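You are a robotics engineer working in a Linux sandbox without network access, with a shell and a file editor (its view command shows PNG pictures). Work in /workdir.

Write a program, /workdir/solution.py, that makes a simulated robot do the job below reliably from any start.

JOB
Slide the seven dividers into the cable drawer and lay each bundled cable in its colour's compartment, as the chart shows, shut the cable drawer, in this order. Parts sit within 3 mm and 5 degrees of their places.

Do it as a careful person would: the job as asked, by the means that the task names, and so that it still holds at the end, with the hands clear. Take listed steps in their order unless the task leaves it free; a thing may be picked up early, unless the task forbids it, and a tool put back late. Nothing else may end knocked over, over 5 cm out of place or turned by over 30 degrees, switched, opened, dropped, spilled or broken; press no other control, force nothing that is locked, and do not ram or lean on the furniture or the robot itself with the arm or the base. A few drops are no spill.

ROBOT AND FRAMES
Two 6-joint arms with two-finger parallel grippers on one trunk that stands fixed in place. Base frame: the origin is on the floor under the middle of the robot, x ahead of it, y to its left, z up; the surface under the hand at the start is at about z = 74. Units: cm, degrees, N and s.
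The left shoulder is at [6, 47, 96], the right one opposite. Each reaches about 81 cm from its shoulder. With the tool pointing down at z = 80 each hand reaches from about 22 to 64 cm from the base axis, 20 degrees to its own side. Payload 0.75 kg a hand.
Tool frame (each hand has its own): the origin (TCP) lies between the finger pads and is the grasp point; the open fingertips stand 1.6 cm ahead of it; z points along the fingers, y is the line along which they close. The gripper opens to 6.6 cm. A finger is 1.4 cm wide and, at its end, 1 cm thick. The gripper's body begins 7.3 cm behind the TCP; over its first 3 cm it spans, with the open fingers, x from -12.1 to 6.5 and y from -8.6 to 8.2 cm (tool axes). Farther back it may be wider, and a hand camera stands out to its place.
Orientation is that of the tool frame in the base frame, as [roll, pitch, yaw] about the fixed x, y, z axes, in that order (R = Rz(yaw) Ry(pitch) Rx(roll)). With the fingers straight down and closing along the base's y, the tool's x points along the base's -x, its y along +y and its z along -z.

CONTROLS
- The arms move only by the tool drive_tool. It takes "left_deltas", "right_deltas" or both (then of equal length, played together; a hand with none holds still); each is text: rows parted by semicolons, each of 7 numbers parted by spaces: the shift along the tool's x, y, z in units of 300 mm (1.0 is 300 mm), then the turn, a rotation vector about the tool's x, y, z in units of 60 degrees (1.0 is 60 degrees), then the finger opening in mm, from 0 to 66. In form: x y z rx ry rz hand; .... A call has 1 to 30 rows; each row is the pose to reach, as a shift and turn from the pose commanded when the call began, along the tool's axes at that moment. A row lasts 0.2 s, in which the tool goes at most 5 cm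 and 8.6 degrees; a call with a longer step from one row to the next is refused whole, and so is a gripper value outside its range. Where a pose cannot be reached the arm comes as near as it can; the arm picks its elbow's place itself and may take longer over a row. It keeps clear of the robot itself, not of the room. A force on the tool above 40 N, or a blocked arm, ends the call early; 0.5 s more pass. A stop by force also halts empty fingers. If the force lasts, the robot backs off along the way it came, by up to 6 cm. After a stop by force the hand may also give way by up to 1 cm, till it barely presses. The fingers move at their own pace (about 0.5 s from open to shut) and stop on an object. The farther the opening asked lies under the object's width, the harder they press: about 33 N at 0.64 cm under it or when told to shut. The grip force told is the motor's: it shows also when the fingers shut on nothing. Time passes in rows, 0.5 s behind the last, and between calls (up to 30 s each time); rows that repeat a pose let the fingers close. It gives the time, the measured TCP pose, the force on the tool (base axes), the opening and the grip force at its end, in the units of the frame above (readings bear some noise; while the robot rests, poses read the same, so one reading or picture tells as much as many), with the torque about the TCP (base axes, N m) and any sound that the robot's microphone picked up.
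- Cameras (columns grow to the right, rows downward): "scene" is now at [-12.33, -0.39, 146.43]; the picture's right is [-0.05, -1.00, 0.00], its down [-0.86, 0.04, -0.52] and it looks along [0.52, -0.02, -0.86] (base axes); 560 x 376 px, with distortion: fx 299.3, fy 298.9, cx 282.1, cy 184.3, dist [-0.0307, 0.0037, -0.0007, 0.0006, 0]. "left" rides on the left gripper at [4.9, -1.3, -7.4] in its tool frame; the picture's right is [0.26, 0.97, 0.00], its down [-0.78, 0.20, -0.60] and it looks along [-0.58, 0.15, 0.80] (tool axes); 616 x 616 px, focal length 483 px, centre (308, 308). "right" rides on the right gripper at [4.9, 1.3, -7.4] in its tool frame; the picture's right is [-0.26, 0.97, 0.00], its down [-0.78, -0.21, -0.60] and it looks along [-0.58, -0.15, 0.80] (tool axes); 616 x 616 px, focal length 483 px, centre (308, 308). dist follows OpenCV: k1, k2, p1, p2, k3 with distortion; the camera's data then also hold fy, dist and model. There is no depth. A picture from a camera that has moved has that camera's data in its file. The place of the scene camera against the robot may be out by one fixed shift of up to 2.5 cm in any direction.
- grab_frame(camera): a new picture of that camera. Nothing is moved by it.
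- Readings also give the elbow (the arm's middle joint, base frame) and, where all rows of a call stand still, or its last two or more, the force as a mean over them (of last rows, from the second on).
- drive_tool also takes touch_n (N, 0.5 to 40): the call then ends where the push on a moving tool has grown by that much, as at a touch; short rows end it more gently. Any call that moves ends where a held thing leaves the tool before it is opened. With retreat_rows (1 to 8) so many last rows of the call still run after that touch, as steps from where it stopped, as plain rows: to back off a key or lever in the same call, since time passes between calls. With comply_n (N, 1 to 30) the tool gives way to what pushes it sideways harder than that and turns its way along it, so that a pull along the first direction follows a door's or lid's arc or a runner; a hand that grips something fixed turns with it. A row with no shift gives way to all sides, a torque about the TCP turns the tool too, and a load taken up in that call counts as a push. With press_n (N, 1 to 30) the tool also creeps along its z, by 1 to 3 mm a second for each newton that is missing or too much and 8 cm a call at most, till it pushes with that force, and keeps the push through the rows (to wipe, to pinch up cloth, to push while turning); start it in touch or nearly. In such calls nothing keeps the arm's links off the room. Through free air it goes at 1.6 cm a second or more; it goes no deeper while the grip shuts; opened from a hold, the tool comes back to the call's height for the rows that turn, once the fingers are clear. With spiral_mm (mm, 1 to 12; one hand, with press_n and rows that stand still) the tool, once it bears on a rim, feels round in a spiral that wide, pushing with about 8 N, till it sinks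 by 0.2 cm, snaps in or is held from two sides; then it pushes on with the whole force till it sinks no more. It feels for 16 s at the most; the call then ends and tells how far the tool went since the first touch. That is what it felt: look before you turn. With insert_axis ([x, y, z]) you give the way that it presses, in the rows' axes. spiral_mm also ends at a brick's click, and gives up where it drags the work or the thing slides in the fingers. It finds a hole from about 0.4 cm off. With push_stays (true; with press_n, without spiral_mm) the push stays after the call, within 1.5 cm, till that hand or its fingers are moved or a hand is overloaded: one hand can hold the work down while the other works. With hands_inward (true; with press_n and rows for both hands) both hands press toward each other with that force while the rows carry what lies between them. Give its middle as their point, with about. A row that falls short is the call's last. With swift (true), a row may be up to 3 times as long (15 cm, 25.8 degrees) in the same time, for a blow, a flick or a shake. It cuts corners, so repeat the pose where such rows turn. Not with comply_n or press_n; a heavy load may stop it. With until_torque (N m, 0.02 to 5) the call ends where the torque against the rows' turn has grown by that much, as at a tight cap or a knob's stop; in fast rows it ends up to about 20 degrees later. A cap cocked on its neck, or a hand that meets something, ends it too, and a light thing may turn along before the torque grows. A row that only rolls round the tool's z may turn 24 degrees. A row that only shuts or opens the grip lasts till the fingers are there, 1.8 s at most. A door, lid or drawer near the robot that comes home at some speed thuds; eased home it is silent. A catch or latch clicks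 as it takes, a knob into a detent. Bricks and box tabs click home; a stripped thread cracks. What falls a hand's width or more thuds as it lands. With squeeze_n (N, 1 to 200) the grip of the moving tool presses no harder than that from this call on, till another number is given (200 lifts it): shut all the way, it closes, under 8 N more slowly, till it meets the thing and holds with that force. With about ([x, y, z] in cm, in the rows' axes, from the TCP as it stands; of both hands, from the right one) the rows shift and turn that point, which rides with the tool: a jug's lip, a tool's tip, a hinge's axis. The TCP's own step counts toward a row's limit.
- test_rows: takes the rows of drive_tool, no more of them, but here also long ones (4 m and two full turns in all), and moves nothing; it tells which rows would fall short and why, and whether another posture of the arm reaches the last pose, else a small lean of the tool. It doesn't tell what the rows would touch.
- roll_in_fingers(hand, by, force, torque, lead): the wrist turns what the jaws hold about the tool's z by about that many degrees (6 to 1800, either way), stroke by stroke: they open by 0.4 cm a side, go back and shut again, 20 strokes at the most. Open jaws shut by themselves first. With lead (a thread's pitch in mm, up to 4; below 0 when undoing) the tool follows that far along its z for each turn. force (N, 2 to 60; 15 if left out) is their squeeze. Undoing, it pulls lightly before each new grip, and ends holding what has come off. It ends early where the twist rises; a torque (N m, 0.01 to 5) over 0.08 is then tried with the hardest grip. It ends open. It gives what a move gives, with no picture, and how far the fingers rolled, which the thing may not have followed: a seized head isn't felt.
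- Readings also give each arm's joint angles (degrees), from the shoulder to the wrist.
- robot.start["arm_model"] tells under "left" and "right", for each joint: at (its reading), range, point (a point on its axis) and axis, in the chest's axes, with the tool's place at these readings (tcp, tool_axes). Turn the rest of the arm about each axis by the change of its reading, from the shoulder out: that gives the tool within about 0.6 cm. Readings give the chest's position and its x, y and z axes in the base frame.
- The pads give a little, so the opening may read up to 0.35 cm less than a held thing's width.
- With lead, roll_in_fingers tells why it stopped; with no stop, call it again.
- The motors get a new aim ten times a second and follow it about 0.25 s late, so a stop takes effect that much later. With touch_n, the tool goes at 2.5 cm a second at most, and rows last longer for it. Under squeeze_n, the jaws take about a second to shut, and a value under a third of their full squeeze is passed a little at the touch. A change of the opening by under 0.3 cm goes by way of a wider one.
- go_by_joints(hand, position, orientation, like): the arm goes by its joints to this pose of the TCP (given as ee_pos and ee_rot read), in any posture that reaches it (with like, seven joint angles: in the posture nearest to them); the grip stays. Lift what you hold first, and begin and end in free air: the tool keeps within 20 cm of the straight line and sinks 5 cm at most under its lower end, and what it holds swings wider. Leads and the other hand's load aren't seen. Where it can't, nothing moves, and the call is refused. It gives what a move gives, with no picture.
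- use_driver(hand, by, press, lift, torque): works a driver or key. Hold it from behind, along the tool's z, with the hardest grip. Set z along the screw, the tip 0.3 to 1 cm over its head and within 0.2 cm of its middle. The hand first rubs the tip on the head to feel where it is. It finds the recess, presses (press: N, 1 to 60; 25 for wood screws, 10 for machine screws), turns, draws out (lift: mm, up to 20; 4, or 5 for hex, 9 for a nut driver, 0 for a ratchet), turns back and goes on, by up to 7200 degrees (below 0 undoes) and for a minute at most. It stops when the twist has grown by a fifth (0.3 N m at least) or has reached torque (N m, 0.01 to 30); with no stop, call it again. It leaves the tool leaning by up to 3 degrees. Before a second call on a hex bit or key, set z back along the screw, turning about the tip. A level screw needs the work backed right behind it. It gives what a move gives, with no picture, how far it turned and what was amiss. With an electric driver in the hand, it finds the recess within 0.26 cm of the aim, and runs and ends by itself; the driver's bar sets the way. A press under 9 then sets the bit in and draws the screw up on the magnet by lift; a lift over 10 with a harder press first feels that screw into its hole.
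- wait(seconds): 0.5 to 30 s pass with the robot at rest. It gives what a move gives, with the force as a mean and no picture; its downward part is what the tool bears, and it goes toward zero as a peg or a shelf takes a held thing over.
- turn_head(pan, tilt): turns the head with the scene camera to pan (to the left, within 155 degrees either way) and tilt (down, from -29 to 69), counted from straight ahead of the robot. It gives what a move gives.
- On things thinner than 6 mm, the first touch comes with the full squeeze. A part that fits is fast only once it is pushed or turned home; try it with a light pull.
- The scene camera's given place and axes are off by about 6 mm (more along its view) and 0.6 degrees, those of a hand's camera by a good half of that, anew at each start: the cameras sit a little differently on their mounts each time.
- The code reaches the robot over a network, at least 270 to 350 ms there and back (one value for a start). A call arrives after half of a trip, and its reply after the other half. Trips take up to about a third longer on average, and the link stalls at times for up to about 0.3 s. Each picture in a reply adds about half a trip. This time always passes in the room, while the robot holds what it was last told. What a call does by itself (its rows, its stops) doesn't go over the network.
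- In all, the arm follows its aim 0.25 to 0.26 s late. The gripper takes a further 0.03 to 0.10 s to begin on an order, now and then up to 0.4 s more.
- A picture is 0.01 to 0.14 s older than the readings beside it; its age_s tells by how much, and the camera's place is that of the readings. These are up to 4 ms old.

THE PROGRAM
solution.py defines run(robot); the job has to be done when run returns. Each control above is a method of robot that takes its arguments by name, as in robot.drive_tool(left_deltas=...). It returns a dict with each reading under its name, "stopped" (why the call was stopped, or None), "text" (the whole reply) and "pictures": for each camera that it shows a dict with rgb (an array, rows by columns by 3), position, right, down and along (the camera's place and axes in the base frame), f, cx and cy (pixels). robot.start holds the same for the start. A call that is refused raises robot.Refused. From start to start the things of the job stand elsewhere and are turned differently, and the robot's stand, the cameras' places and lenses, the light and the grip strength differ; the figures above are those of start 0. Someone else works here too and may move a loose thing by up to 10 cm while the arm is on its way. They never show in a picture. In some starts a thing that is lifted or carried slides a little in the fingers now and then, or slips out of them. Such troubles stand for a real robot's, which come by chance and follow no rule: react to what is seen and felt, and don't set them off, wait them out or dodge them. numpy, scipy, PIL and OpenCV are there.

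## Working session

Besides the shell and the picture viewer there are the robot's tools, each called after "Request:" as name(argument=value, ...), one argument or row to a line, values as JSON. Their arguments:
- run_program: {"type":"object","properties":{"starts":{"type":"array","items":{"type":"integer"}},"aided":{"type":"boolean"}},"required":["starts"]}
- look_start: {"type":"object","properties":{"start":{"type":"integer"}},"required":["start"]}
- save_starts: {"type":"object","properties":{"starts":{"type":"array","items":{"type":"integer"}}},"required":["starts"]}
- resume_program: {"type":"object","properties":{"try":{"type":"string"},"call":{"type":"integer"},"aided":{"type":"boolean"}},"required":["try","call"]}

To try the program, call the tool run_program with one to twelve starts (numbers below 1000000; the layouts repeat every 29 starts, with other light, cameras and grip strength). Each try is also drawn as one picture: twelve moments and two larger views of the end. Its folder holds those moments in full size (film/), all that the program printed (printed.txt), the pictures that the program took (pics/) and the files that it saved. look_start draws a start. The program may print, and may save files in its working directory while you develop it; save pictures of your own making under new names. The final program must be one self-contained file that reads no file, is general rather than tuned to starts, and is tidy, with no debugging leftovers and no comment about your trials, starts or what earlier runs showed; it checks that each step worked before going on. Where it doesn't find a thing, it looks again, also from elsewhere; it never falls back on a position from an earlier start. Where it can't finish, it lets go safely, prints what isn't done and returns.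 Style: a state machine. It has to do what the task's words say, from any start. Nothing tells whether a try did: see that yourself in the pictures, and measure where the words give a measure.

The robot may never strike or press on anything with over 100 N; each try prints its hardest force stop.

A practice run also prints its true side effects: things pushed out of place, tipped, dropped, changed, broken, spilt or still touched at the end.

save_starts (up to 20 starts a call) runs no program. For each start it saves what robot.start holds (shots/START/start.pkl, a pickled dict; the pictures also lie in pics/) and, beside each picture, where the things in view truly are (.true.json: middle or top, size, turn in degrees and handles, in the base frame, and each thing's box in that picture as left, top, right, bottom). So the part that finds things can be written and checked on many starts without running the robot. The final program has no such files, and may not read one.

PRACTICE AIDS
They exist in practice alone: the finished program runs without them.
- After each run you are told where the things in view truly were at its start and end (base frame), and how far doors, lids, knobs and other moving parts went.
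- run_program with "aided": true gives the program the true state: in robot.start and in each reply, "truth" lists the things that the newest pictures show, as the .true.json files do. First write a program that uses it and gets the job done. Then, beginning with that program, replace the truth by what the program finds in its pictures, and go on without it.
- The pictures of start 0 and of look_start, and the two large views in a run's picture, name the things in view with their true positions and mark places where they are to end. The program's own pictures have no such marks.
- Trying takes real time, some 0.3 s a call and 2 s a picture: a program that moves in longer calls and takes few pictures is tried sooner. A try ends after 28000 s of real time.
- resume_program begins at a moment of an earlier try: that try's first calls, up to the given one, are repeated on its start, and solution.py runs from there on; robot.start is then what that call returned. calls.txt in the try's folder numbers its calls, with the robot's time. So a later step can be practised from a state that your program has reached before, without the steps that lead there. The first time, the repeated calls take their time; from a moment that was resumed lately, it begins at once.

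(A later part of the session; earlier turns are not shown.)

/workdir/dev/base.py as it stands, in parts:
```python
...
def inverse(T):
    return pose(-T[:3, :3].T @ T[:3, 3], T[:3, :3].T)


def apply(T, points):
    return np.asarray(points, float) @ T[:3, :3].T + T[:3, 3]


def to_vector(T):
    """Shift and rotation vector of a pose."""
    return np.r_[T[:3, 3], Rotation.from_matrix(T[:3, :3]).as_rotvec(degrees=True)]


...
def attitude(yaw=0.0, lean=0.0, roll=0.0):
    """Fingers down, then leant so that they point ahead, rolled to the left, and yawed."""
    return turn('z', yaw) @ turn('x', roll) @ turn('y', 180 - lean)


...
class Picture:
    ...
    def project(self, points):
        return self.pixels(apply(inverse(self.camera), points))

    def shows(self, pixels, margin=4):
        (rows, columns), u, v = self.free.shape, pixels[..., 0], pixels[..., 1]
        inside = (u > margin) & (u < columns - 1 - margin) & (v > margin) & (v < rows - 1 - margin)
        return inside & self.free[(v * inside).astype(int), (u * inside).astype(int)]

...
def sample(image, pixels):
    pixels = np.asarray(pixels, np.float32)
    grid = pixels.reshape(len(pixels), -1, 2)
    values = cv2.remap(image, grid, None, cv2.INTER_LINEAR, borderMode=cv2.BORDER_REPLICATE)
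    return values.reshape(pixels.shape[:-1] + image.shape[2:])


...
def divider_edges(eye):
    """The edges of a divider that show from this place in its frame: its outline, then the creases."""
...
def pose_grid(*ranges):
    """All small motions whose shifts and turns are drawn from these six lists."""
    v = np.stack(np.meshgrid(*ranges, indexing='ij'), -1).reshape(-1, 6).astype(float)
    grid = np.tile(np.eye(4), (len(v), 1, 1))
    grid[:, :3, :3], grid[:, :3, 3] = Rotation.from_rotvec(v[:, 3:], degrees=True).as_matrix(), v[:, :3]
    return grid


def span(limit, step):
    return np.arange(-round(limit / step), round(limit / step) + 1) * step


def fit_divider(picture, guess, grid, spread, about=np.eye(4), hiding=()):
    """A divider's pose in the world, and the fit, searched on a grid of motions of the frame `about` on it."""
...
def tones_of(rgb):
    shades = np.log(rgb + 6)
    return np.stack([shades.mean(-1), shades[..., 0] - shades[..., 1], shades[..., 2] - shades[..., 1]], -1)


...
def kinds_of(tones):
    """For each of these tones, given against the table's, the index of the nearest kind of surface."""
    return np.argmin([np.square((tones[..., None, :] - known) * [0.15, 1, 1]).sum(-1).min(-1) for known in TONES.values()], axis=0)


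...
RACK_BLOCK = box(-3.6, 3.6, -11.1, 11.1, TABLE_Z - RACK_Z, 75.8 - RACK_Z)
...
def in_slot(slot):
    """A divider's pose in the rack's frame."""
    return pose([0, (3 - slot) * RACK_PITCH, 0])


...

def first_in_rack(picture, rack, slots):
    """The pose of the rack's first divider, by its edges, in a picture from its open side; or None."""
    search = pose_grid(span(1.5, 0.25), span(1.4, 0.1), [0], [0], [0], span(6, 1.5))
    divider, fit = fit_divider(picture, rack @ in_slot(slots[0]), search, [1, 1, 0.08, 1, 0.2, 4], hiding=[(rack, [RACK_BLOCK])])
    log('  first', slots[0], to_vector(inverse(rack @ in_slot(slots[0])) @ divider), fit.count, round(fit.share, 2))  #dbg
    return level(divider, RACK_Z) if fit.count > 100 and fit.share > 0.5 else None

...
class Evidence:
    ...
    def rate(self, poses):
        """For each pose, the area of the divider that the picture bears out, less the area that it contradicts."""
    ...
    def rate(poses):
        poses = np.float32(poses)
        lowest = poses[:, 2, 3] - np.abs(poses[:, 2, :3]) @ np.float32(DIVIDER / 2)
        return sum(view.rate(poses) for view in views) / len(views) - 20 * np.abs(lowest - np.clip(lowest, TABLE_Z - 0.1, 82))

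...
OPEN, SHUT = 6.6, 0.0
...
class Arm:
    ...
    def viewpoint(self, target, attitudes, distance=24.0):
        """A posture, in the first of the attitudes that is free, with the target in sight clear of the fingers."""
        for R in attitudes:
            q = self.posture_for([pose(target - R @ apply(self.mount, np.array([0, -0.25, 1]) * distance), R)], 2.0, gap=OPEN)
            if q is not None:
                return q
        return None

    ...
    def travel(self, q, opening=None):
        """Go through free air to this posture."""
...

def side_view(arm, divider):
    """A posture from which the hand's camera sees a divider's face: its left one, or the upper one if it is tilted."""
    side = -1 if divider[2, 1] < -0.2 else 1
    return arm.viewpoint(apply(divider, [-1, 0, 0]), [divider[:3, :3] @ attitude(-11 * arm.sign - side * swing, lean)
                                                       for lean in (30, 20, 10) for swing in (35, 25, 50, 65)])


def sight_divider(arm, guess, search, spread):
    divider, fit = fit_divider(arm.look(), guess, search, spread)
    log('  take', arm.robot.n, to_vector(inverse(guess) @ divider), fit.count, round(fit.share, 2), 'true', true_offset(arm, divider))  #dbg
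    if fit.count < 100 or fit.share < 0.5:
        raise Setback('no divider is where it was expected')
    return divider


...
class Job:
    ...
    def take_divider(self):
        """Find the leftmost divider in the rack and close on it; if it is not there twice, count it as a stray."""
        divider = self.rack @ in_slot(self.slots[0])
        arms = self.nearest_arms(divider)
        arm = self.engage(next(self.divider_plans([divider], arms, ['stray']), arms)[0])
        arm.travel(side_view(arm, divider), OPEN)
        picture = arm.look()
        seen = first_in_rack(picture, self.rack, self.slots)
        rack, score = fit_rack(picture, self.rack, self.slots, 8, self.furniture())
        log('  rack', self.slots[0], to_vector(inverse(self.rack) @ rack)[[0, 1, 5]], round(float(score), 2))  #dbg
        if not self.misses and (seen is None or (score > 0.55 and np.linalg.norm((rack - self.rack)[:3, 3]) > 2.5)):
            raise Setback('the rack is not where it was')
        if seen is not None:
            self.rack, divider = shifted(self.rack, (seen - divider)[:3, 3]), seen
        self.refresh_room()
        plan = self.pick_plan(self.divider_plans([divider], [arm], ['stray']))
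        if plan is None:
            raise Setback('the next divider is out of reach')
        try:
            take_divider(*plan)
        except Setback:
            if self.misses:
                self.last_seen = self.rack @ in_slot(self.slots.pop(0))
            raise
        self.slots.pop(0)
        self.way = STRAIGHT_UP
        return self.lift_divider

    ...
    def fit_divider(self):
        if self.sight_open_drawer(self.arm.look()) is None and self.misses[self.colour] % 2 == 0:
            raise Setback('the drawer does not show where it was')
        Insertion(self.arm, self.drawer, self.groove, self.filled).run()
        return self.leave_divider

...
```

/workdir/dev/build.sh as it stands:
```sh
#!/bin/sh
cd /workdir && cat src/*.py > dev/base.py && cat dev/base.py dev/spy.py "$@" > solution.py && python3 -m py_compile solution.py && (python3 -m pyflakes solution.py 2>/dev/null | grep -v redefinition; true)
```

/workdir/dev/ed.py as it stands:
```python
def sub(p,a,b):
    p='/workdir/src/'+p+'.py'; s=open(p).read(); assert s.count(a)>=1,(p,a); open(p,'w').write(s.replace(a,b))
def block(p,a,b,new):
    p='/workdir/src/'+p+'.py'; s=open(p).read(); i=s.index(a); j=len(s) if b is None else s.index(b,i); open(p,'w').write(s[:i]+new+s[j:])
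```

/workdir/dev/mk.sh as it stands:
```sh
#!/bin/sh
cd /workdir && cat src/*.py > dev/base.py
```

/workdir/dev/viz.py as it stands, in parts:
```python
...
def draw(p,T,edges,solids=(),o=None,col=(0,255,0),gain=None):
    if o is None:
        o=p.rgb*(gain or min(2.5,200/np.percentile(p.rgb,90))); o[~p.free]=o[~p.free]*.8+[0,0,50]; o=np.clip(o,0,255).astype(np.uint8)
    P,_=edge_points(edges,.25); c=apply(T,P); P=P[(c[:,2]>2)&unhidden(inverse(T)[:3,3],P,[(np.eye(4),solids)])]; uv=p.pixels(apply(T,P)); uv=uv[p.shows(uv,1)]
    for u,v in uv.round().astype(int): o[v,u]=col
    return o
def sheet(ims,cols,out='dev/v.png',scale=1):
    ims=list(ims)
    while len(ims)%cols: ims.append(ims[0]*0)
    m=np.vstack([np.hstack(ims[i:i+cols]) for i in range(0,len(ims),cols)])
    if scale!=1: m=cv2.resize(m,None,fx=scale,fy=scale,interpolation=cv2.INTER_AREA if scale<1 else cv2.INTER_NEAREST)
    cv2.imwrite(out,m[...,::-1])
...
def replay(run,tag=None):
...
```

```bash
cd /workdir && sh dev/mk.sh; cat dev/t_v.py; cat src/f_divider.py; sed -n 72,155p src/d_vision.py; sh dev/lg.sh 042_start1035 1 2000 150 | grep -A32 -m1 "^find_stray"; grep -E "^  first" runs/042_start1035/log.txt
```

```text
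import sys; sys.path.insert(0,'/workdir/dev')
from viz import *
def files(run): return sorted((f for f in glob.glob(f'/workdir/runs/{run}/pics/*.png') if '/000_' not in f),key=lambda f:int(f.split('/')[-1].split('_')[0]))
def calls(run): return [int(l.split()[0].strip(':.')) for l in open(f'/workdir/runs/{run}/calls.txt') if 'grab_frame' in l]
ims=[]
for a in sys.argv[3:]:
    run,ns=a.split(':'); F=files(run); C=calls(run)
    for n in ns.split(','):
        i=min(range(len(C)),key=lambda i:abs(C[i]-int(n))); im=np.array(Image.open(F[i]).convert('RGB')); o=np.zeros((616,616,3),np.uint8); o[:im.shape[0],:im.shape[1]]=im
        cv2.putText(o,f'{run[4:]} {C[i]}',(5,605),0,.8,(0,255,0),2); ims.append(o)
sheet(ims,int(sys.argv[1]),'/workdir/dev/v.png',float(sys.argv[2]))
# ------------------------------------------------------------------ seeing dividers

BEVEL = 0.06


def divider_edges(eye):
    """The edges of a divider that show from this place in its frame: its outline, then the creases."""
    facing = np.where(np.abs(eye) > DIVIDER / 2, np.sign(eye), 0)
    half = DIVIDER / 2 - [BEVEL, 0, BEVEL]
    outline, creases = [], []
    for along, a, b in ((0, 1, 2), (2, 0, 1), (1, 0, 2)):
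        for sign_a in (-1, 1):
            for sign_b in (-1, 1):
                ends = np.zeros((2, 3))
                ends[:, along], ends[:, a], ends[:, b] = (-half[along], half[along]), sign_a * half[a], sign_b * half[b]
                faces = int(facing[a] == sign_a) + int(facing[b] == sign_b)
                if faces:
                    (outline if faces == 1 else creases).append(ends)
    return np.array(outline), np.array(creases).reshape(-1, 2, 3)


def outline_scores(picture, poses, edges, spacing=0.5, reach=2.0):
    """For each pose (thing to camera), the mean contrast across those parts of the edges that show."""
    points, directions = edge_points(edges, spacing)
    points, ahead = points.astype(np.float32), (points + 0.05 * directions).astype(np.float32)
    shades = np.log(picture.rgb + 15)
    scores = []
    for batch in np.array_split(poses.astype(np.float32), 1 + len(poses) // 1500):
        rotations, origins = batch[:, :3, :3].transpose(0, 2, 1), batch[:, None, :3, 3]
        pixels = picture.pixels(points @ rotations + origins)
        along = picture.pixels(ahead @ rotations + origins) - pixels
        across = along[..., ::-1] * np.float32([reach, -reach]) / (np.hypot(along[..., :1], along[..., 1:]) + 1e-9)
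        contrast = np.abs(sample(shades, pixels + across) - sample(shades, pixels - across)) @ np.ones(3, np.float32)
        shown = picture.shows(pixels)
        scores.append((np.minimum(2 * contrast, 1) * shown).sum(1) / np.maximum(shown.sum(1), 0.3 * len(points)))
    return np.concatenate(scores)


def pose_grid(*ranges):
    """All small motions whose shifts and turns are drawn from these six lists."""
    v = np.stack(np.meshgrid(*ranges, indexing='ij'), -1).reshape(-1, 6).astype(float)
    grid = np.tile(np.eye(4), (len(v), 1, 1))
    grid[:, :3, :3], grid[:, :3, 3] = Rotation.from_rotvec(v[:, 3:], degrees=True).as_matrix(), v[:, :3]
    return grid


def span(limit, step):
    return np.arange(-round(limit / step), round(limit / step) + 1) * step


def fit_divider(picture, guess, grid, spread, about=np.eye(4), hiding=()):
    """A divider's pose in the world, and the fit, searched on a grid of motions of the frame `about` on it."""
    T = inverse(picture.camera) @ guess @ about
    outline, creases = (apply(inverse(about), edges) for edges in divider_edges(apply(inverse(guess), picture.camera[:3, 3])))
    edges, poses = np.concatenate([outline, creases]), T @ grid
    seeds = [T, *poses[np.argsort(-outline_scores(picture, poses, edges, reach=4))[:8]]]
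    hiding = [(inverse(guess @ about) @ frame, solids) for frame, solids in hiding]
    fits = [Fit(picture, seed, outline, hiding, spread, (6, 3, 2), T, spacing=0.08) for seed in seeds]
    scores = outline_scores(picture, np.array([fit.T for fit in fits]), edges, spacing=0.08, reach=2.5)
    fit = fits[np.argmax(scores * [fit.share for fit in fits])]
    return picture.camera @ fit.T @ inverse(about), fit




def unhidden(eye, points, hiding):
    """Which points show from the eye, past these groups of boxes: (pose, boxes)."""
    shown = np.ones(len(points), bool)
    for T, solids in ((T, np.array(solids)) for T, solids in hiding if len(solids)):
        start = apply(inverse(T), eye)
        rays = (apply(inverse(T), points) - start)[:, None] + 1e-9
        a, b = (solids[:, 0] + 0.02 - start) / rays, (solids[:, 1] - 0.02 - start) / rays
        enter, leave = np.minimum(a, b).max(2), np.maximum(a, b).min(2)
        shown &= ~((enter < leave) & (enter < 1) & (leave > 0)).any(1)
    return shown


def edge_strength(picture, pixels, along, radius):
    """Colour contrast across each point's edge, at offsets of up to `radius` pixels."""
    normals = along[:, ::-1] * [1, -1]
    offsets = np.arange(-radius - 1, radius + 1.01, 0.25)
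    line = pixels[:, None] + offsets[:, None] * normals[:, None]
    values = sum(sample(picture.rgb, line + k * along[:, None]) for k in (-3, -1.5, 0, 1.5, 3)) / 5
    values /= values.mean(1, keepdims=True) + 15
    return np.linalg.norm(values[:, 4:] - values[:, :-4], axis=2), offsets[2:-2], normals


def find_edges(picture, pixels, along, radius):
    """The strongest edge near each point: its pixel, the normal, and whether there is one."""
    strength, offsets, normals = edge_strength(picture, pixels, along, radius)
    peaks = np.zeros_like(strength)
    inner = strength[:, 2:-2]
    peaks[:, 2:-2] = inner * (inner >= strength[:, 1:-3]) * (inner >= strength[:, 3:-1])
    best = np.clip((peaks / (1 + (offsets / radius) ** 2)).argmax(1), 2, len(offsets) - 3)
    before, at, after = (strength[np.arange(len(best)), best + k] for k in (-2, 0, 2))
    shift = offsets[best] + np.clip(0.25 * (before - after) / (before - 2 * at + after - 1e-6), -0.3, 0.3)
    return pixels + shift[:, None] * normals, normals, peaks[np.arange(len(best)), best] > 0.035


def adjust(picture, T, points, pixels, normals, prior, weight, noise):
    """Move T (thing to camera) so that the points fall on the pixels, as measured along the normals."""
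    for _ in range(5):
        seen = apply(T, points)
        errors = ((picture.pixels(seen) - pixels) * normals).sum(1)
        slope = np.c_[normals, -(normals * seen[:, :2]).sum(1) / seen[:, 2]] * picture.f / seen[:, 2:] @ T[:3, :3]
        J = np.c_[slope, np.radians(np.cross(points, slope))]
        trust = J.T / (noise ** 2 + errors ** 2)
        information = trust @ J + weight
        T = T @ from_vector(-np.linalg.solve(information, trust @ errors + weight @ to_vector(inverse(prior) @ T)))
    return T, errors, information


class Fit:
    """A thing's pose in the camera's frame, refined until its edges lie on those of the picture.

    `hiding` lists groups of boxes, with their poses in the thing's frame, that may hide some of the edges."""

    def __init__(self, picture, T, edges, hiding, spread, radii, prior=None, spacing=0.4):
        prior = T if prior is None else prior
        weight = np.diag(1 / np.square(spread)) if np.ndim(spread) == 1 else np.linalg.inv(spread)
        points, directions = edge_points(edges, spacing)
        self.T, self.count, self.share, self.covariance = T, 0, 0.0, np.linalg.inv(weight)
        for radius in radii:
            pixels = picture.pixels(apply(self.T, points))
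            use = picture.shows(pixels) & (apply(self.T, points)[:, 2] > 2)
            use[use] = unhidden(inverse(self.T)[:3, 3], points[use], hiding)
            if use.sum() < 8:
                return
            along = picture.pixels(apply(self.T, points[use] + 0.01 * directions[use])) - pixels[use]
            along /= np.linalg.norm(along, axis=1, keepdims=True) + 1e-12
            found, normals, ok = find_edges(picture, pixels[use], along, radius)
            self.T, errors, information = adjust(picture, self.T, points[use][ok], found[ok], normals[ok],
                                                 prior, weight, max(0.5, radius / 4))
            self.count = int((np.abs(errors) < 0.8).sum())
            self.share, self.covariance = self.count / use.sum(), np.linalg.inv(information)


def fit_mount(pictures, mount, gap):
    """The camera's pose on the hand, corrected by where the open fingers stand dark in all the pictures."""
    shadow = copy.copy(pictures[0])
    shadow.rgb = np.minimum(np.max([p.rgb.max(2) for p in pictures], axis=0), 130)[..., None].repeat(3, 2)
    shadow.free = np.ones_like(shadow.free)
    edges = np.concatenate([finger_points(FINGER_OUTLINE, side, gap) for side in (-1, 1)])
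    fit = Fit(shadow, inverse(mount), edges, [], [0.5, 0.5, 0.3, 0.3, 0.3, 0.3], (45, 20, 8, 3, 2), spacing=0.08)
    return inverse(fit.T) if fit.share > 0.5 else None


find_stray 270 556.4
 guess [35.48 -27.66 76.61] [108.22 11.8 -91.26] 0.46 19.2 3467
 guess [35.34 -25.5 77.58] [90.96 -1.33 -95.05] 0.37 15.6 2902
 guess [35.62 -27.28 76.14] [-92.98 -3.29 86.81] 0.42 16.9 3366
 guess [62.42 26.4 75.7] [62.7 4.3 -143.44] 0.27 -4.4 69
 guess [64. 9.37 78.42] [50.75 -15.13 -4.6] 0.5 -0.7 155
SETBACK find_stray a divider is missing 303
 [0.2 0.2 0.03]] [0.94 0.92 0.75]
find_stray 308 669.7
 guess [36. -27.35 75.38] [85.66 0.49 84.85] 0.83 16.6 2911
 STRAY 314 [36. -27.35 75.38] [85.66 0.49 84.85] true None
take_stray 314 686.5
 at start [-0.29 -0.13 0. 0.08 -0.52 -0.05] [0.17 -0.13 0.24] [-1.2 2.4 4.4]
 slid 8.0 short 0.6374912162105952 F [-9.9 6.6 5.5]
SETBACK take_stray the fingers find no room round the dropped divider 320
 [0.19 0.2 0.03]] [0.95 0.92 0.75]
find_stray 326 721.2
 guess [33.33 -32.81 76.45] [-179.64 0.88 175.32] 0.86 18.0 13263
 STRAY 332 [33.33 -32.81 76.45] [-179.64 0.88 175.32] true None
take_stray 332 739.7
 stray grip right [-3.95 0. 0.8 0. 162. 0.] 0.4 [0. 0. 1.4 0. 0. 1.4 -1. 0. 4.6]
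 take 334 [-0.13 0.01 0.09 -0.34 -0.53 -0.33] 306 0.94 true None
 hand [-0.07 -0.06 0.11 0.13 -0.19 0.22]
 gap 0.27 0.4 False
 [0.19 0.19 0.03]] [0.94 0.91 0.75]
reopen 341 768.4
 at start [-0.61 -0.56 -0.43 0.3 -0.61 0.17] [0.25 -0.56 0.7] [0.8 -1.3 4.2]
 felt 0.4 -0.5474502035122202 [8.9 -6. -2.]
 felt 0.8 -0.008208259423121714 [-0.2 3. 3.6]
 felt 1.2000000000000002 0.30745918072475176 [8. -4.7 1.3]
 felt 1.6 0.9915908781708377 [7.2 -4. -4.5]
 felt 2.0 1.2239250129207746 [8.2 -7.1 -3.3]
 felt 2.4 1.480973113104619 [11.6 -8.5 -4.7]
  first 0 [-0.68  0.6   0.27 -0.3  -0.39  1.98] 330 0.9
  first 1 [ 0.16 -0.18  0.07  0.16  0.25  1.51] 351 0.96
  first 2 [0.1  0.03 0.04 0.16 0.46 1.41] 345 0.94
  first 3 [0.08 0.02 0.07 0.12 0.41 1.41] 344 0.94
  first 4 [ 0.08 -0.1   0.07  0.04  0.23  1.68] 352 0.96
  first 5 [0.05 0.09 0.06 0.07 0.47 1.55] 343 0.94
  first 6 [ 1.76 -1.05 -0.04  1.25  0.75  6.16] 261 0.72
  first 6 [ 1.28 -0.54 -0.5   0.46  1.17  2.66] 285 0.78
```

```bash
cd /workdir && cat > dev/t_g.py <<'E'
import sys; sys.path.insert(0,'/workdir/dev')
from viz import *
base.log=lambda *a:0
ims=[]
for t,a,k in list(replay('042_start1035','first_in_rack'))[5:]:
    p,rack,slots=a; d=first_in_rack(*a); o=None
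    for T,col in ((rack@in_slot(slots[0]),(0,0,255)),(d,(0,255,0))):
        C=inverse(p.camera)@T; o=draw(p,C,divider_edges(inverse(C)[:3,3])[0],o=o,col=col,gain=1)
    ims.append(o[:450,50:550])
sheet(ims,3)
E
python3 dev/t_g.py
```

```text
(no output)
```

View /workdir/dev/v.png

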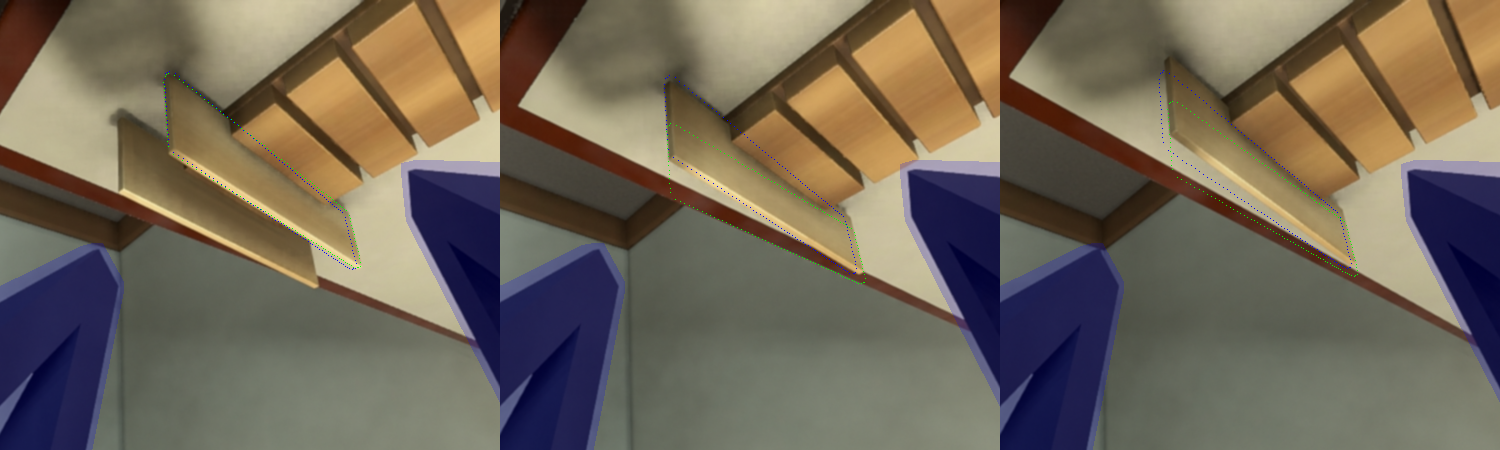

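```bash
cd /workdir && cat > dev/t_g.py <<'E'
import sys,os; sys.path.insert(0,'/workdir/dev')
from viz import *
base.log=lambda *a:0
N=pose_grid(span(0.4, 0.2), span(0.4, 0.1), [0], [0], [0], span(3, 1.5))
W=pose_grid(span(1.5, 0.25), span(1.4, 0.1), [0], [0], [0], span(6, 1.5))
def wood(p,d):
    g=np.stack(np.meshgrid(span(6.8,.4),[0],[-.4,0.2,.8,1.4]),-1).reshape(-1,3); uv=p.project(apply(d,g)); t=tones_of(sample(p.rgb,uv))[p.shows(uv)]-p.table
    return np.isin(kinds_of(t),[1,2]).mean()
n=0
for r in sorted(os.listdir('runs'))[int(sys.argv[1])::2]:
  if r[:3] in('039','042'):
    for t,(p,rack,slots),k in replay(r,'first_in_rack'):
        g=rack@in_slot(slots[0]); o=[]
        for S in (N,W):
            d,f=fit_divider(p,g,S,[1,1,.08,1,.2,4],hiding=[(rack,[RACK_BLOCK])]); o.append((d,f))
        diff=np.linalg.norm((o[0][0]-o[1][0])[:3,3]); n+=1
        if diff>.2 or min(f.share for _,f in o)<.82: print(r,slots[0],*[f"{to_vector(inverse(g)@d)[[0,1,5]]} {f.count} {f.share:.2f} w{wood(p,d):.2f} |" for d,f in o],flush=True)
print(n)
E
(python3 dev/t_g.py 0 & python3 dev/t_g.py 1; wait)
```

```text
039_start1023 1 [-0.21 -0.03  0.72] 283 0.77 w1.00 | [-0.2  -0.05  0.67] 285 0.78 w1.00 |
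042_start1035 6 [0.17 0.07 1.96] 340 0.93 w1.00 | [ 1.76 -1.05  6.16] 261 0.72 w0.70 |
042_start1035 6 [-0.3   0.53 -1.03] 324 0.89 w1.00 | [ 1.28 -0.54  2.66] 285 0.78 w0.80 |
042_start2016 6 [ 0.07 -0.02  1.32] 326 0.89 w1.00 | [ 0.12 -0.06  1.48] 353 0.97 w1.00 |
70
74
```

```bash
cd /workdir && python3 - <<'E'
import sys; sys.path.insert(0,'dev')
from ed import *
sub('f_zz_scene',"""    search = pose_grid(span(1.5, 0.25), span(1.4, 0.1), [0], [0], [0], span(6, 1.5))
    divider, fit = fit_divider(picture, rack @ in_slot(slots[0]), search, [1, 1, 0.08, 1, 0.2, 4], hiding=[(rack, [RACK_BLOCK])])
""","""    searches = (pose_grid(span(reach, 0.25), span(reach, 0.1), [0], [0], [0], span(swing, 1.5)) for reach, swing in ((0.5, 3), (1.5, 6)))
    divider, fit = max((fit_divider(picture, rack @ in_slot(slots[0]), search, [1, 1, 0.08, 1, 0.2, 4], hiding=[(rack, [RACK_BLOCK])])
                        for search in searches), key=lambda found: found[1].share)
""")
block('h_dividers',"def side_view(arm, divider):","def sight_divider",'''def side_view(arm, divider, attempt=0):
    """A posture from which the hand's camera sees a divider's face: its left one, or the upper one if it is tilted."""
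    side = -1 if divider[2, 1] < -0.2 else 1
    angles = itertools.product(np.roll([30, 20, 10], -attempt), np.roll([35, 25, 50, 65], -2 * attempt))
    attitudes = [divider[:3, :3] @ attitude(-11 * arm.sign - side * swing, lean) for lean, swing in angles]
    return arm.viewpoint(apply(divider, [-1, 0, 0]), attitudes)


''')
sub('j_job',"arm.travel(side_view(arm, divider), OPEN)","arm.travel(side_view(arm, divider, self.misses[None]), OPEN)")
E
cat src/f_zzz_stray.py; sed -n 56,179p src/f_z_colour.py
```

```text
# ------------------------------------------------------------------ dividers that lie any way round

DIVIDER_FACE = np.float32([[x, 0, z] for x in span(7, 1) for z in span(1.6, 0.8)])
DIVIDER_RIDGE = np.float32([[x, 0, 0] for x in span(7, 0.7)])


def depths_to(picture, known):
    """For each pixel, how deep in the picture it meets one of the known things: (pose, boxes)."""
    pixels = np.dstack(np.meshgrid(*map(np.arange, picture.free.shape[::-1])))[::2, ::2]
    rays = np.dstack([(pixels - picture.centre) / picture.f, np.ones(pixels.shape[:2])]) @ picture.camera[:3, :3].T
    depths = np.full(pixels.shape[:2], 500, np.float32)
    for T, solids in known:
        eye, steps = apply(inverse(T), picture.camera[:3, 3]), 1 / (rays @ T[:3, :3] + 1e-9)
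        for low, high in solids:
            a, b = (low - eye) * steps, (high - eye) * steps
            enter = np.minimum(a, b).max(2)
            depths = np.where((enter > 0) & (enter < np.maximum(a, b).min(2)), np.minimum(depths, enter), depths)
    return cv2.resize(depths.astype(np.float32), picture.free.shape[::-1], interpolation=cv2.INTER_NEAREST)


class Evidence:
    """What a picture says about a stray divider, given the things that are known and those of them that are wooden."""

    def __init__(self, picture, near, known, wooden):
        table = Plan(picture, pose(near), 25, 40, 0.5).table[80, 50]
        _, red, blue = np.moveaxis(tones_of(cv2.GaussianBlur(picture.rgb, (0, 0), 0.8)) - table, 2, 0)
        woody = (red - blue > 0.15) & (red < 0.36) & (-blue > red + np.clip(0.4 * red - 0.06, -0.02, 0.04)) & (-blue < red + 0.42)
        self.picture, self.depths = picture, depths_to(picture, known)
        explained = depths_to(picture, wooden) < self.depths + 0.1
        explained = cv2.dilate((explained & (self.depths < 500)).astype(np.uint8), np.ones((1 + 2 * int(0.006 * picture.f),) * 2)) > 0
        self.unexplained = woody & ~explained & picture.free
        self.worth = np.where(woody, np.where(explained, 0.1, 1), np.where(red > 0.1, -0.6, -1)) * picture.free
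        self.worth[[0, -1]] = self.worth[:, [0, -1]] = 0
        self.worth = cv2.GaussianBlur(self.worth.astype(np.float32), (0, 0), 0.003 * picture.f)

    def rate(self, poses):
        """For each pose, the area of the divider that the picture bears out, less the area that it contradicts."""
        seen = np.float32(inverse(self.picture.camera)) @ poses
        axes, middles = seen[:, :3, :3].transpose(0, 2, 1), seen[:, None, :3, 3]
        facing = -(axes * middles).sum(2) / np.linalg.norm(middles, axis=2)
        rating = 0
        for points, axis in ((DIVIDER_FACE, 1), (DIVIDER_RIDGE, 2)):
            side = (np.sign(facing[:, axis]) * np.float32(DIVIDER[axis] / 2))[:, None, None] * axes[:, None, axis]
            points = points @ axes + middles + side
            pixels = self.picture.pixels(points)
            shown = points[..., 2] < sample(self.depths, pixels) + 0.3
            rating = rating + np.abs(facing[:, axis]) * DIVIDER.prod() / DIVIDER[axis] * (sample(self.worth, pixels) * shown).mean(1)
        return rating


def search_pose(rate, tried, random):
    """The best rated pose that evolves from these rows of x, y, z, yaw, pitch and roll."""
    for spread in (1, 1, 0.8, 0.6, 0.4, 0.3, 0.2, 0.1, 0.1, 0):
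        poses = np.tile(np.eye(4, dtype=np.float32), (len(tried), 1, 1))
        poses[:, :3, :3], poses[:, :3, 3] = Rotation.from_euler('ZYX', tried[:, 3:], degrees=True).as_matrix(), tried[:, :3]
        best = np.argsort(-rate(poses))[:int(15 + 100 * spread)]
        parents = tried[random.choice(best, 1200)]
        tried = np.r_[tried[best], parents + spread * random.normal(0, [0.8, 0.8, 0.6, 5, 4, 12], parents.shape)]
    return poses[best[0]].astype(float)


def first_tries(views, near, reach, spin, random):
    """Rows for `search_pose`, placed where the pictures show wood that nothing known accounts for."""
    places = [near[:3, 3] + random.uniform(-1, 1, (500, 3)) * [reach, reach, 3]]
    for view in views:
        pixels = np.argwhere(view.unexplained)[:, ::-1]
        if len(pixels):
            heights = near[2, 3] + random.uniform(-2, 5, (6000, 1))
            places.append(view.picture.on_level(random.choice(pixels, len(heights)).astype(float), heights))
    places = np.concatenate(places)
    places = random.choice(places[np.abs(places - near[:3, 3]).max(1) < reach], 6000)
    return np.c_[places, random.normal([heading(near[:3, 0]), 0, 0], [spin, 10, 360], places.shape)]


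def search_divider(pictures, near, reach, known, wooden):
    """The rough pose of a stray divider within reach of this pose, and the function that rates such poses."""
    views, random = [Evidence(picture, near[:3, 3], known, wooden) for picture in pictures], np.random.default_rng(0)

    def rate(poses):
        poses = np.float32(poses)
        lowest = poses[:, 2, 3] - np.abs(poses[:, 2, :3]) @ np.float32(DIVIDER / 2)
        return sum(view.rate(poses) for view in views) / len(views) - 20 * np.abs(lowest - np.clip(lowest, TABLE_Z - 0.1, 82))

    found = np.array([search_pose(rate, first_tries(views, near, reach, spin, random), random) for spin in (8, 360) * 2])
    return found[rate(found).argmax()], rate


def refine_divider(pictures, T, known):
    """A divider's pose fitted to the edges in several pictures, and the fits."""
    for radii in ((5,), (3, 2)):
        spread, fits = np.diag(np.square([0.3, 0.2, 0.2, 3, 1.5, 1.5])), []
        for picture in pictures:
            edges = np.concatenate(divider_edges(apply(inverse(T), picture.camera[:3, 3])))
            hiding = [(inverse(T) @ frame, solids) for frame, solids in known]
            fits.append(Fit(picture, inverse(picture.camera) @ T, edges, hiding, spread, radii, spacing=0.2))
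            T, spread = picture.camera @ fits[-1].T, fits[-1].covariance + np.diag(np.square([0.1] * 3 + [0.3] * 3))
    return T, fits


def find_stray_divider(pictures, near, known, wooden):
    """The pose of a divider that shows near this pose, beside the known things; or None."""
    best, rate = search_divider(pictures, near, 16, known, wooden)
    most, clear = 0, False
    for nudges in (pose_grid([0], span(0.3, 0.3), span(0.6, 0.6), span(10, 10), [0], [0]),
                   pose_grid(span(0.4, 0.4), [0], span(0.3, 0.3), span(7, 7), [0], [0])):
        for seed in best @ nudges:
            T, fits = refine_divider(pictures, seed, known)
            area, share = rate([T])[0], np.mean([fit.share for fit in fits])
            merit = sum(fit.count for fit in fits) * share * (area + 10)
            if merit > most:
                best, most, clear = T, merit, share > 0.5 and area > 5
                text = ('     guess', T[:3, 3], eul(T), round(share, 2), round(area, 1), round(merit))  #dbg
    log(*text) if most else log('     no guess')  #dbg
    return best if clear else None


class Plan:
    """A picture laid out on the xy plane of a frame, with the kind of surface that shows in each cell."""

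    def __init__(self, picture, frame, half_x, half_y, step, hiding=()):
        self.frame, self.step, self.eye = frame, step, apply(inverse(frame), picture.camera[:3, 3])
        self.cells = np.stack(np.meshgrid(span(half_x, step), span(half_y, step), [0.0]), -1)[:, :, 0]
        pixels = picture.project(apply(frame, self.cells))
        self.known = picture.shows(pixels)
        for T, solids in hiding:
            self.known &= ~self.shadow(T, solids)
        self.rgb = sample(picture.rgb, pixels)
        tones = tones_of(self.rgb)
        self.table = table_tones(tones, self.known, picture.table, 7 / step)
        self.tones, self.kinds = tones - self.table, kinds_of(tones - self.table)

    def mask(self, *kinds):
        return self.known & np.isin(self.kinds, [list(TONES).index(kind) for kind in kinds])

    def shadow(self, T, solids, reach=None):
        """The cells that these boxes cover as seen from the camera; with a reach, only so many round the origin."""
        shape = self.known.shape if reach is None else (2 * reach + 1,) * 2
        covered = np.zeros(shape, np.uint8)
        for solid in solids:
            rays = apply(inverse(self.frame) @ T, box_points(solid, 1000)) - self.eye
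            points = self.eye + rays * self.eye[2] / np.maximum(-rays[:, 2:], 0.05 * self.eye[2])
            corners = (points[:, :2] / self.step + (np.array(shape[::-1]) - 1) / 2) * 16
            cv2.fillConvexPoly(covered, cv2.convexHull(corners.round().astype(np.int32)), 1, shift=4)
        return covered > 0

    def keep_to_table(self):
        """Leave out all that lies off the table.  Returns the table's outline in the world."""
        _, parts, sizes, _ = cv2.connectedComponentsWithStats(self.mask('table').astype(np.uint8), connectivity=4)
        hull = cv2.convexHull(cv2.findNonZero((parts == 1 + sizes[1:, -1].argmax()).astype(np.uint8)))
        self.known &= cv2.fillConvexPoly(np.zeros(parts.shape, np.uint8), hull, 1) > 0
        return apply(self.frame, self.cells[hull[:, 0, 1], hull[:, 0, 0]])[:, :2].astype(np.float32)

    def drop_bulky(self, kind):
        """Leave out patches of this kind that are too wide for a cable."""
        inner = cv2.distanceTransform(self.mask(kind).astype(np.uint8), cv2.DIST_L2, 3) * self.step
        apart = cv2.distanceTransform((inner < 2.7).astype(np.uint8), cv2.DIST_L2, 3) * self.step
        self.kinds[apart < 5] = -1

    def add_dark_strips(self):
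        """Count narrow dark patches as neutral: in a blurred picture a black cable takes on the table's hue."""
        light = self.tones[..., 0].astype(np.float32)
        disc = cv2.getStructuringElement(cv2.MORPH_ELLIPSE, (1 + 2 * round(2.1 / self.step),) * 2)
        self.kinds[self.mask('table') & (cv2.morphologyEx(light, cv2.MORPH_BLACKHAT, disc) > 0.35)] = NEUTRAL

    def match(self, kinds, solids, angles):
        """The pose on the plane at which these boxes best cover the cells of these kinds, and its score."""
        mask, known = self.mask(*kinds).astype(np.float32), self.known.astype(np.float32)
        reach = int((np.abs(solids).max() * 1.4 + 3) / self.step)
        best = (None, -np.inf)
        for angle in angles:
            T = pose(rotation=turn('z', angle))
            inside = self.shadow(self.frame @ T, solids, reach)
            distance = cv2.distanceTransform((~inside).astype(np.uint8), cv2.DIST_L2, 3) * self.step
            scores = correlate(mask - 0.3 * known, inside) / 0.7 - correlate(mask, np.abs(distance - 1) < 0.6)
            if scores.max() > best[1]:
                best = (self.frame @ shifted(T, self.cells.reshape(-1, 3)[scores.argmax()]), scores.max())
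        return best


def correlate(image, kernel):
    return cv2.filter2D(image, -1, (kernel / kernel.sum()).astype(np.float32), borderType=cv2.BORDER_CONSTANT)


def flat(length, width):
    return [box(-length / 2, length / 2, -width / 2, width / 2, 0, 0)]


def cable_kind(colour):
    return 'neutral' if colour in NEUTRALS else colour


def match_cable(plan, kinds, swing):
    rough = plan.match(kinds, CABLE_OUTLINE, span(swing, 6))[0]
    return plan.match(kinds, CABLE_OUTLINE, heading((inverse(plan.frame) @ rough)[:3, 0]) + span(4, 1))


def fit_cable(picture, guess, colour, hiding):
    """The pose of a cable that lies on the table near the guess, and how well it shows."""
    plan = Plan(picture, guess, CABLE[0] / 2 + 3.5, CABLE[1] / 2 + 5.5, 0.1, hiding)
    plan.drop_bulky(cable_kind(colour))
    return match_cable(plan, [cable_kind(colour)], 24)


def fit_laid_cable(picture, place, colour, hiding):
    """The same in a compartment, whose lining may give a pale cable the table's tone."""
    plan = Plan(picture, place, CABLE[0] / 2 + 2.5, PITCH / 2 + 1.5, 0.1, hiding)
    return match_cable(plan, ['neutral', 'table'] if colour in NEUTRALS else [colour], 18)


def shade_of(plan, T):
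    """How much lighter than its surroundings the cable at this pose is, and how much more blue than red."""
    inside, around = (plan.shadow(T, flat(9 + rim, 1.4 + rim)) for rim in (0, 6))
    light, red, blue = np.median(plan.tones[inside], axis=0)
    beside = [plan.tones[around & plan.mask(kind), 0] - TONES[kind][0][0] for kind in ('table', 'lining')]
    return light - np.median(np.concatenate(beside + [[0]])), blue - red


def find_cables(plan, colours):
    """The poses of those of these cables that show in a plan, by colour."""
    found, neutrals = {}, []
    names = [colour for colour in colours if colour in NEUTRALS]
    plan.drop_bulky('neutral')
    plan.add_dark_strips()
    for colour in [*colours, *names[:1] * 2]:
        T, score = plan.match([cable_kind(colour)], flat(9.6, 2.1), range(0, 180, 6))
        log('  cable', colour, T[:2, 3], round(heading(T[:3, 0])), round(score, 2))  #dbg
        if score < (0.35 if colour in NEUTRALS else 0.25):
            continue
        plan.kinds[plan.shadow(T, flat(12, 4.4))] = -1
        if colour in NEUTRALS:
            neutrals.append((T, shade_of(plan, T), score))
        else:
            found[colour] = T
    if neutrals:
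        poses, shades, scores = map(np.array, zip(*neutrals))
        log('  neutrals', shades.T, scores)  #dbg
        misfits = np.linalg.norm((shades[:, None] - [NEUTRALS[name] for name in names]) * [1, 3], axis=2)
        pairs = zip(*linear_sum_assignment(np.minimum(misfits, 0.55) - 0.5 * scores[:, None]))
        found.update({names[k]: poses[i] for i, k in pairs if misfits[i, k] < 0.55})
    return found
```

```bash
cd /workdir && grep -H -B1 "  STRAY" runs/0[2-4]*/log.txt | grep " guess" | awk '{r=$1; sub("runs/","",r); sub("/log.txt-","",r); printf "%s share %s area %s count %d\n", r, $(NF-2), $(NF-1), $NF/($(NF-2)*($(NF-1)+10))}' | sort -k7 -n | awk 'NR<=14'; grep -H -B1 "  STRAY" runs/0[2-4]*/log.txt | grep -c " guess"
```

```text
042_start1035 share 0.83 area 16.6 count 131
025_start8 share 0.52 area 22.6 count 247
025_start24 share 0.76 area 32.7 count 264
038_start1011 share 0.76 area 35.2 count 366
025_start0 share 0.98 area 37.2 count 387
025_start24 share 0.73 area 26.8 count 397
025_start8 share 0.57 area 48.2 count 418
025_start8 share 0.86 area 40.8 count 438
038_start1005 share 0.85 area 33.5 count 449
039_start1031 share 0.71 area 43.3 count 455
025_start8 share 0.83 area 41.4 count 463
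025_start8 share 0.77 area 36.3 count 485
025_start8 share 0.79 area 36.8 count 497
025_start8 share 0.77 area 37.0 count 498
37
```

```bash
cd /workdir && python3 - <<'E'
import sys; sys.path.insert(0,'dev')
from ed import *
sub('f_zzz_stray',"""            area, share = rate([T])[0], np.mean([fit.share for fit in fits])
            merit = sum(fit.count for fit in fits) * share * (area + 10)
            if merit > most:
                best, most, clear = T, merit, share > 0.5 and area > 5
""","""            area, (count, share) = rate([T])[0], np.mean([(fit.count, fit.share) for fit in fits], axis=0)
            merit = count * share * (area + 10)
            if merit > most:
                best, most, clear = T, merit, count > 55 and share > 0.5 and area > 5
""")
E
sh dev/build.sh && rm -rf keep/src_043 && cp -r src keep/src_043; python3 -c "
print([ (s,s%29) for s in (2002,2003,2005,2006,2008,2009,2011,2012,2014,2015,2017,2018)])"
```

```text
[(2002, 1), (2003, 2), (2005, 4), (2006, 5), (2008, 7), (2009, 8), (2011, 10), (2012, 11), (2014, 13), (2015, 14), (2017, 16), (2018, 17)]
```

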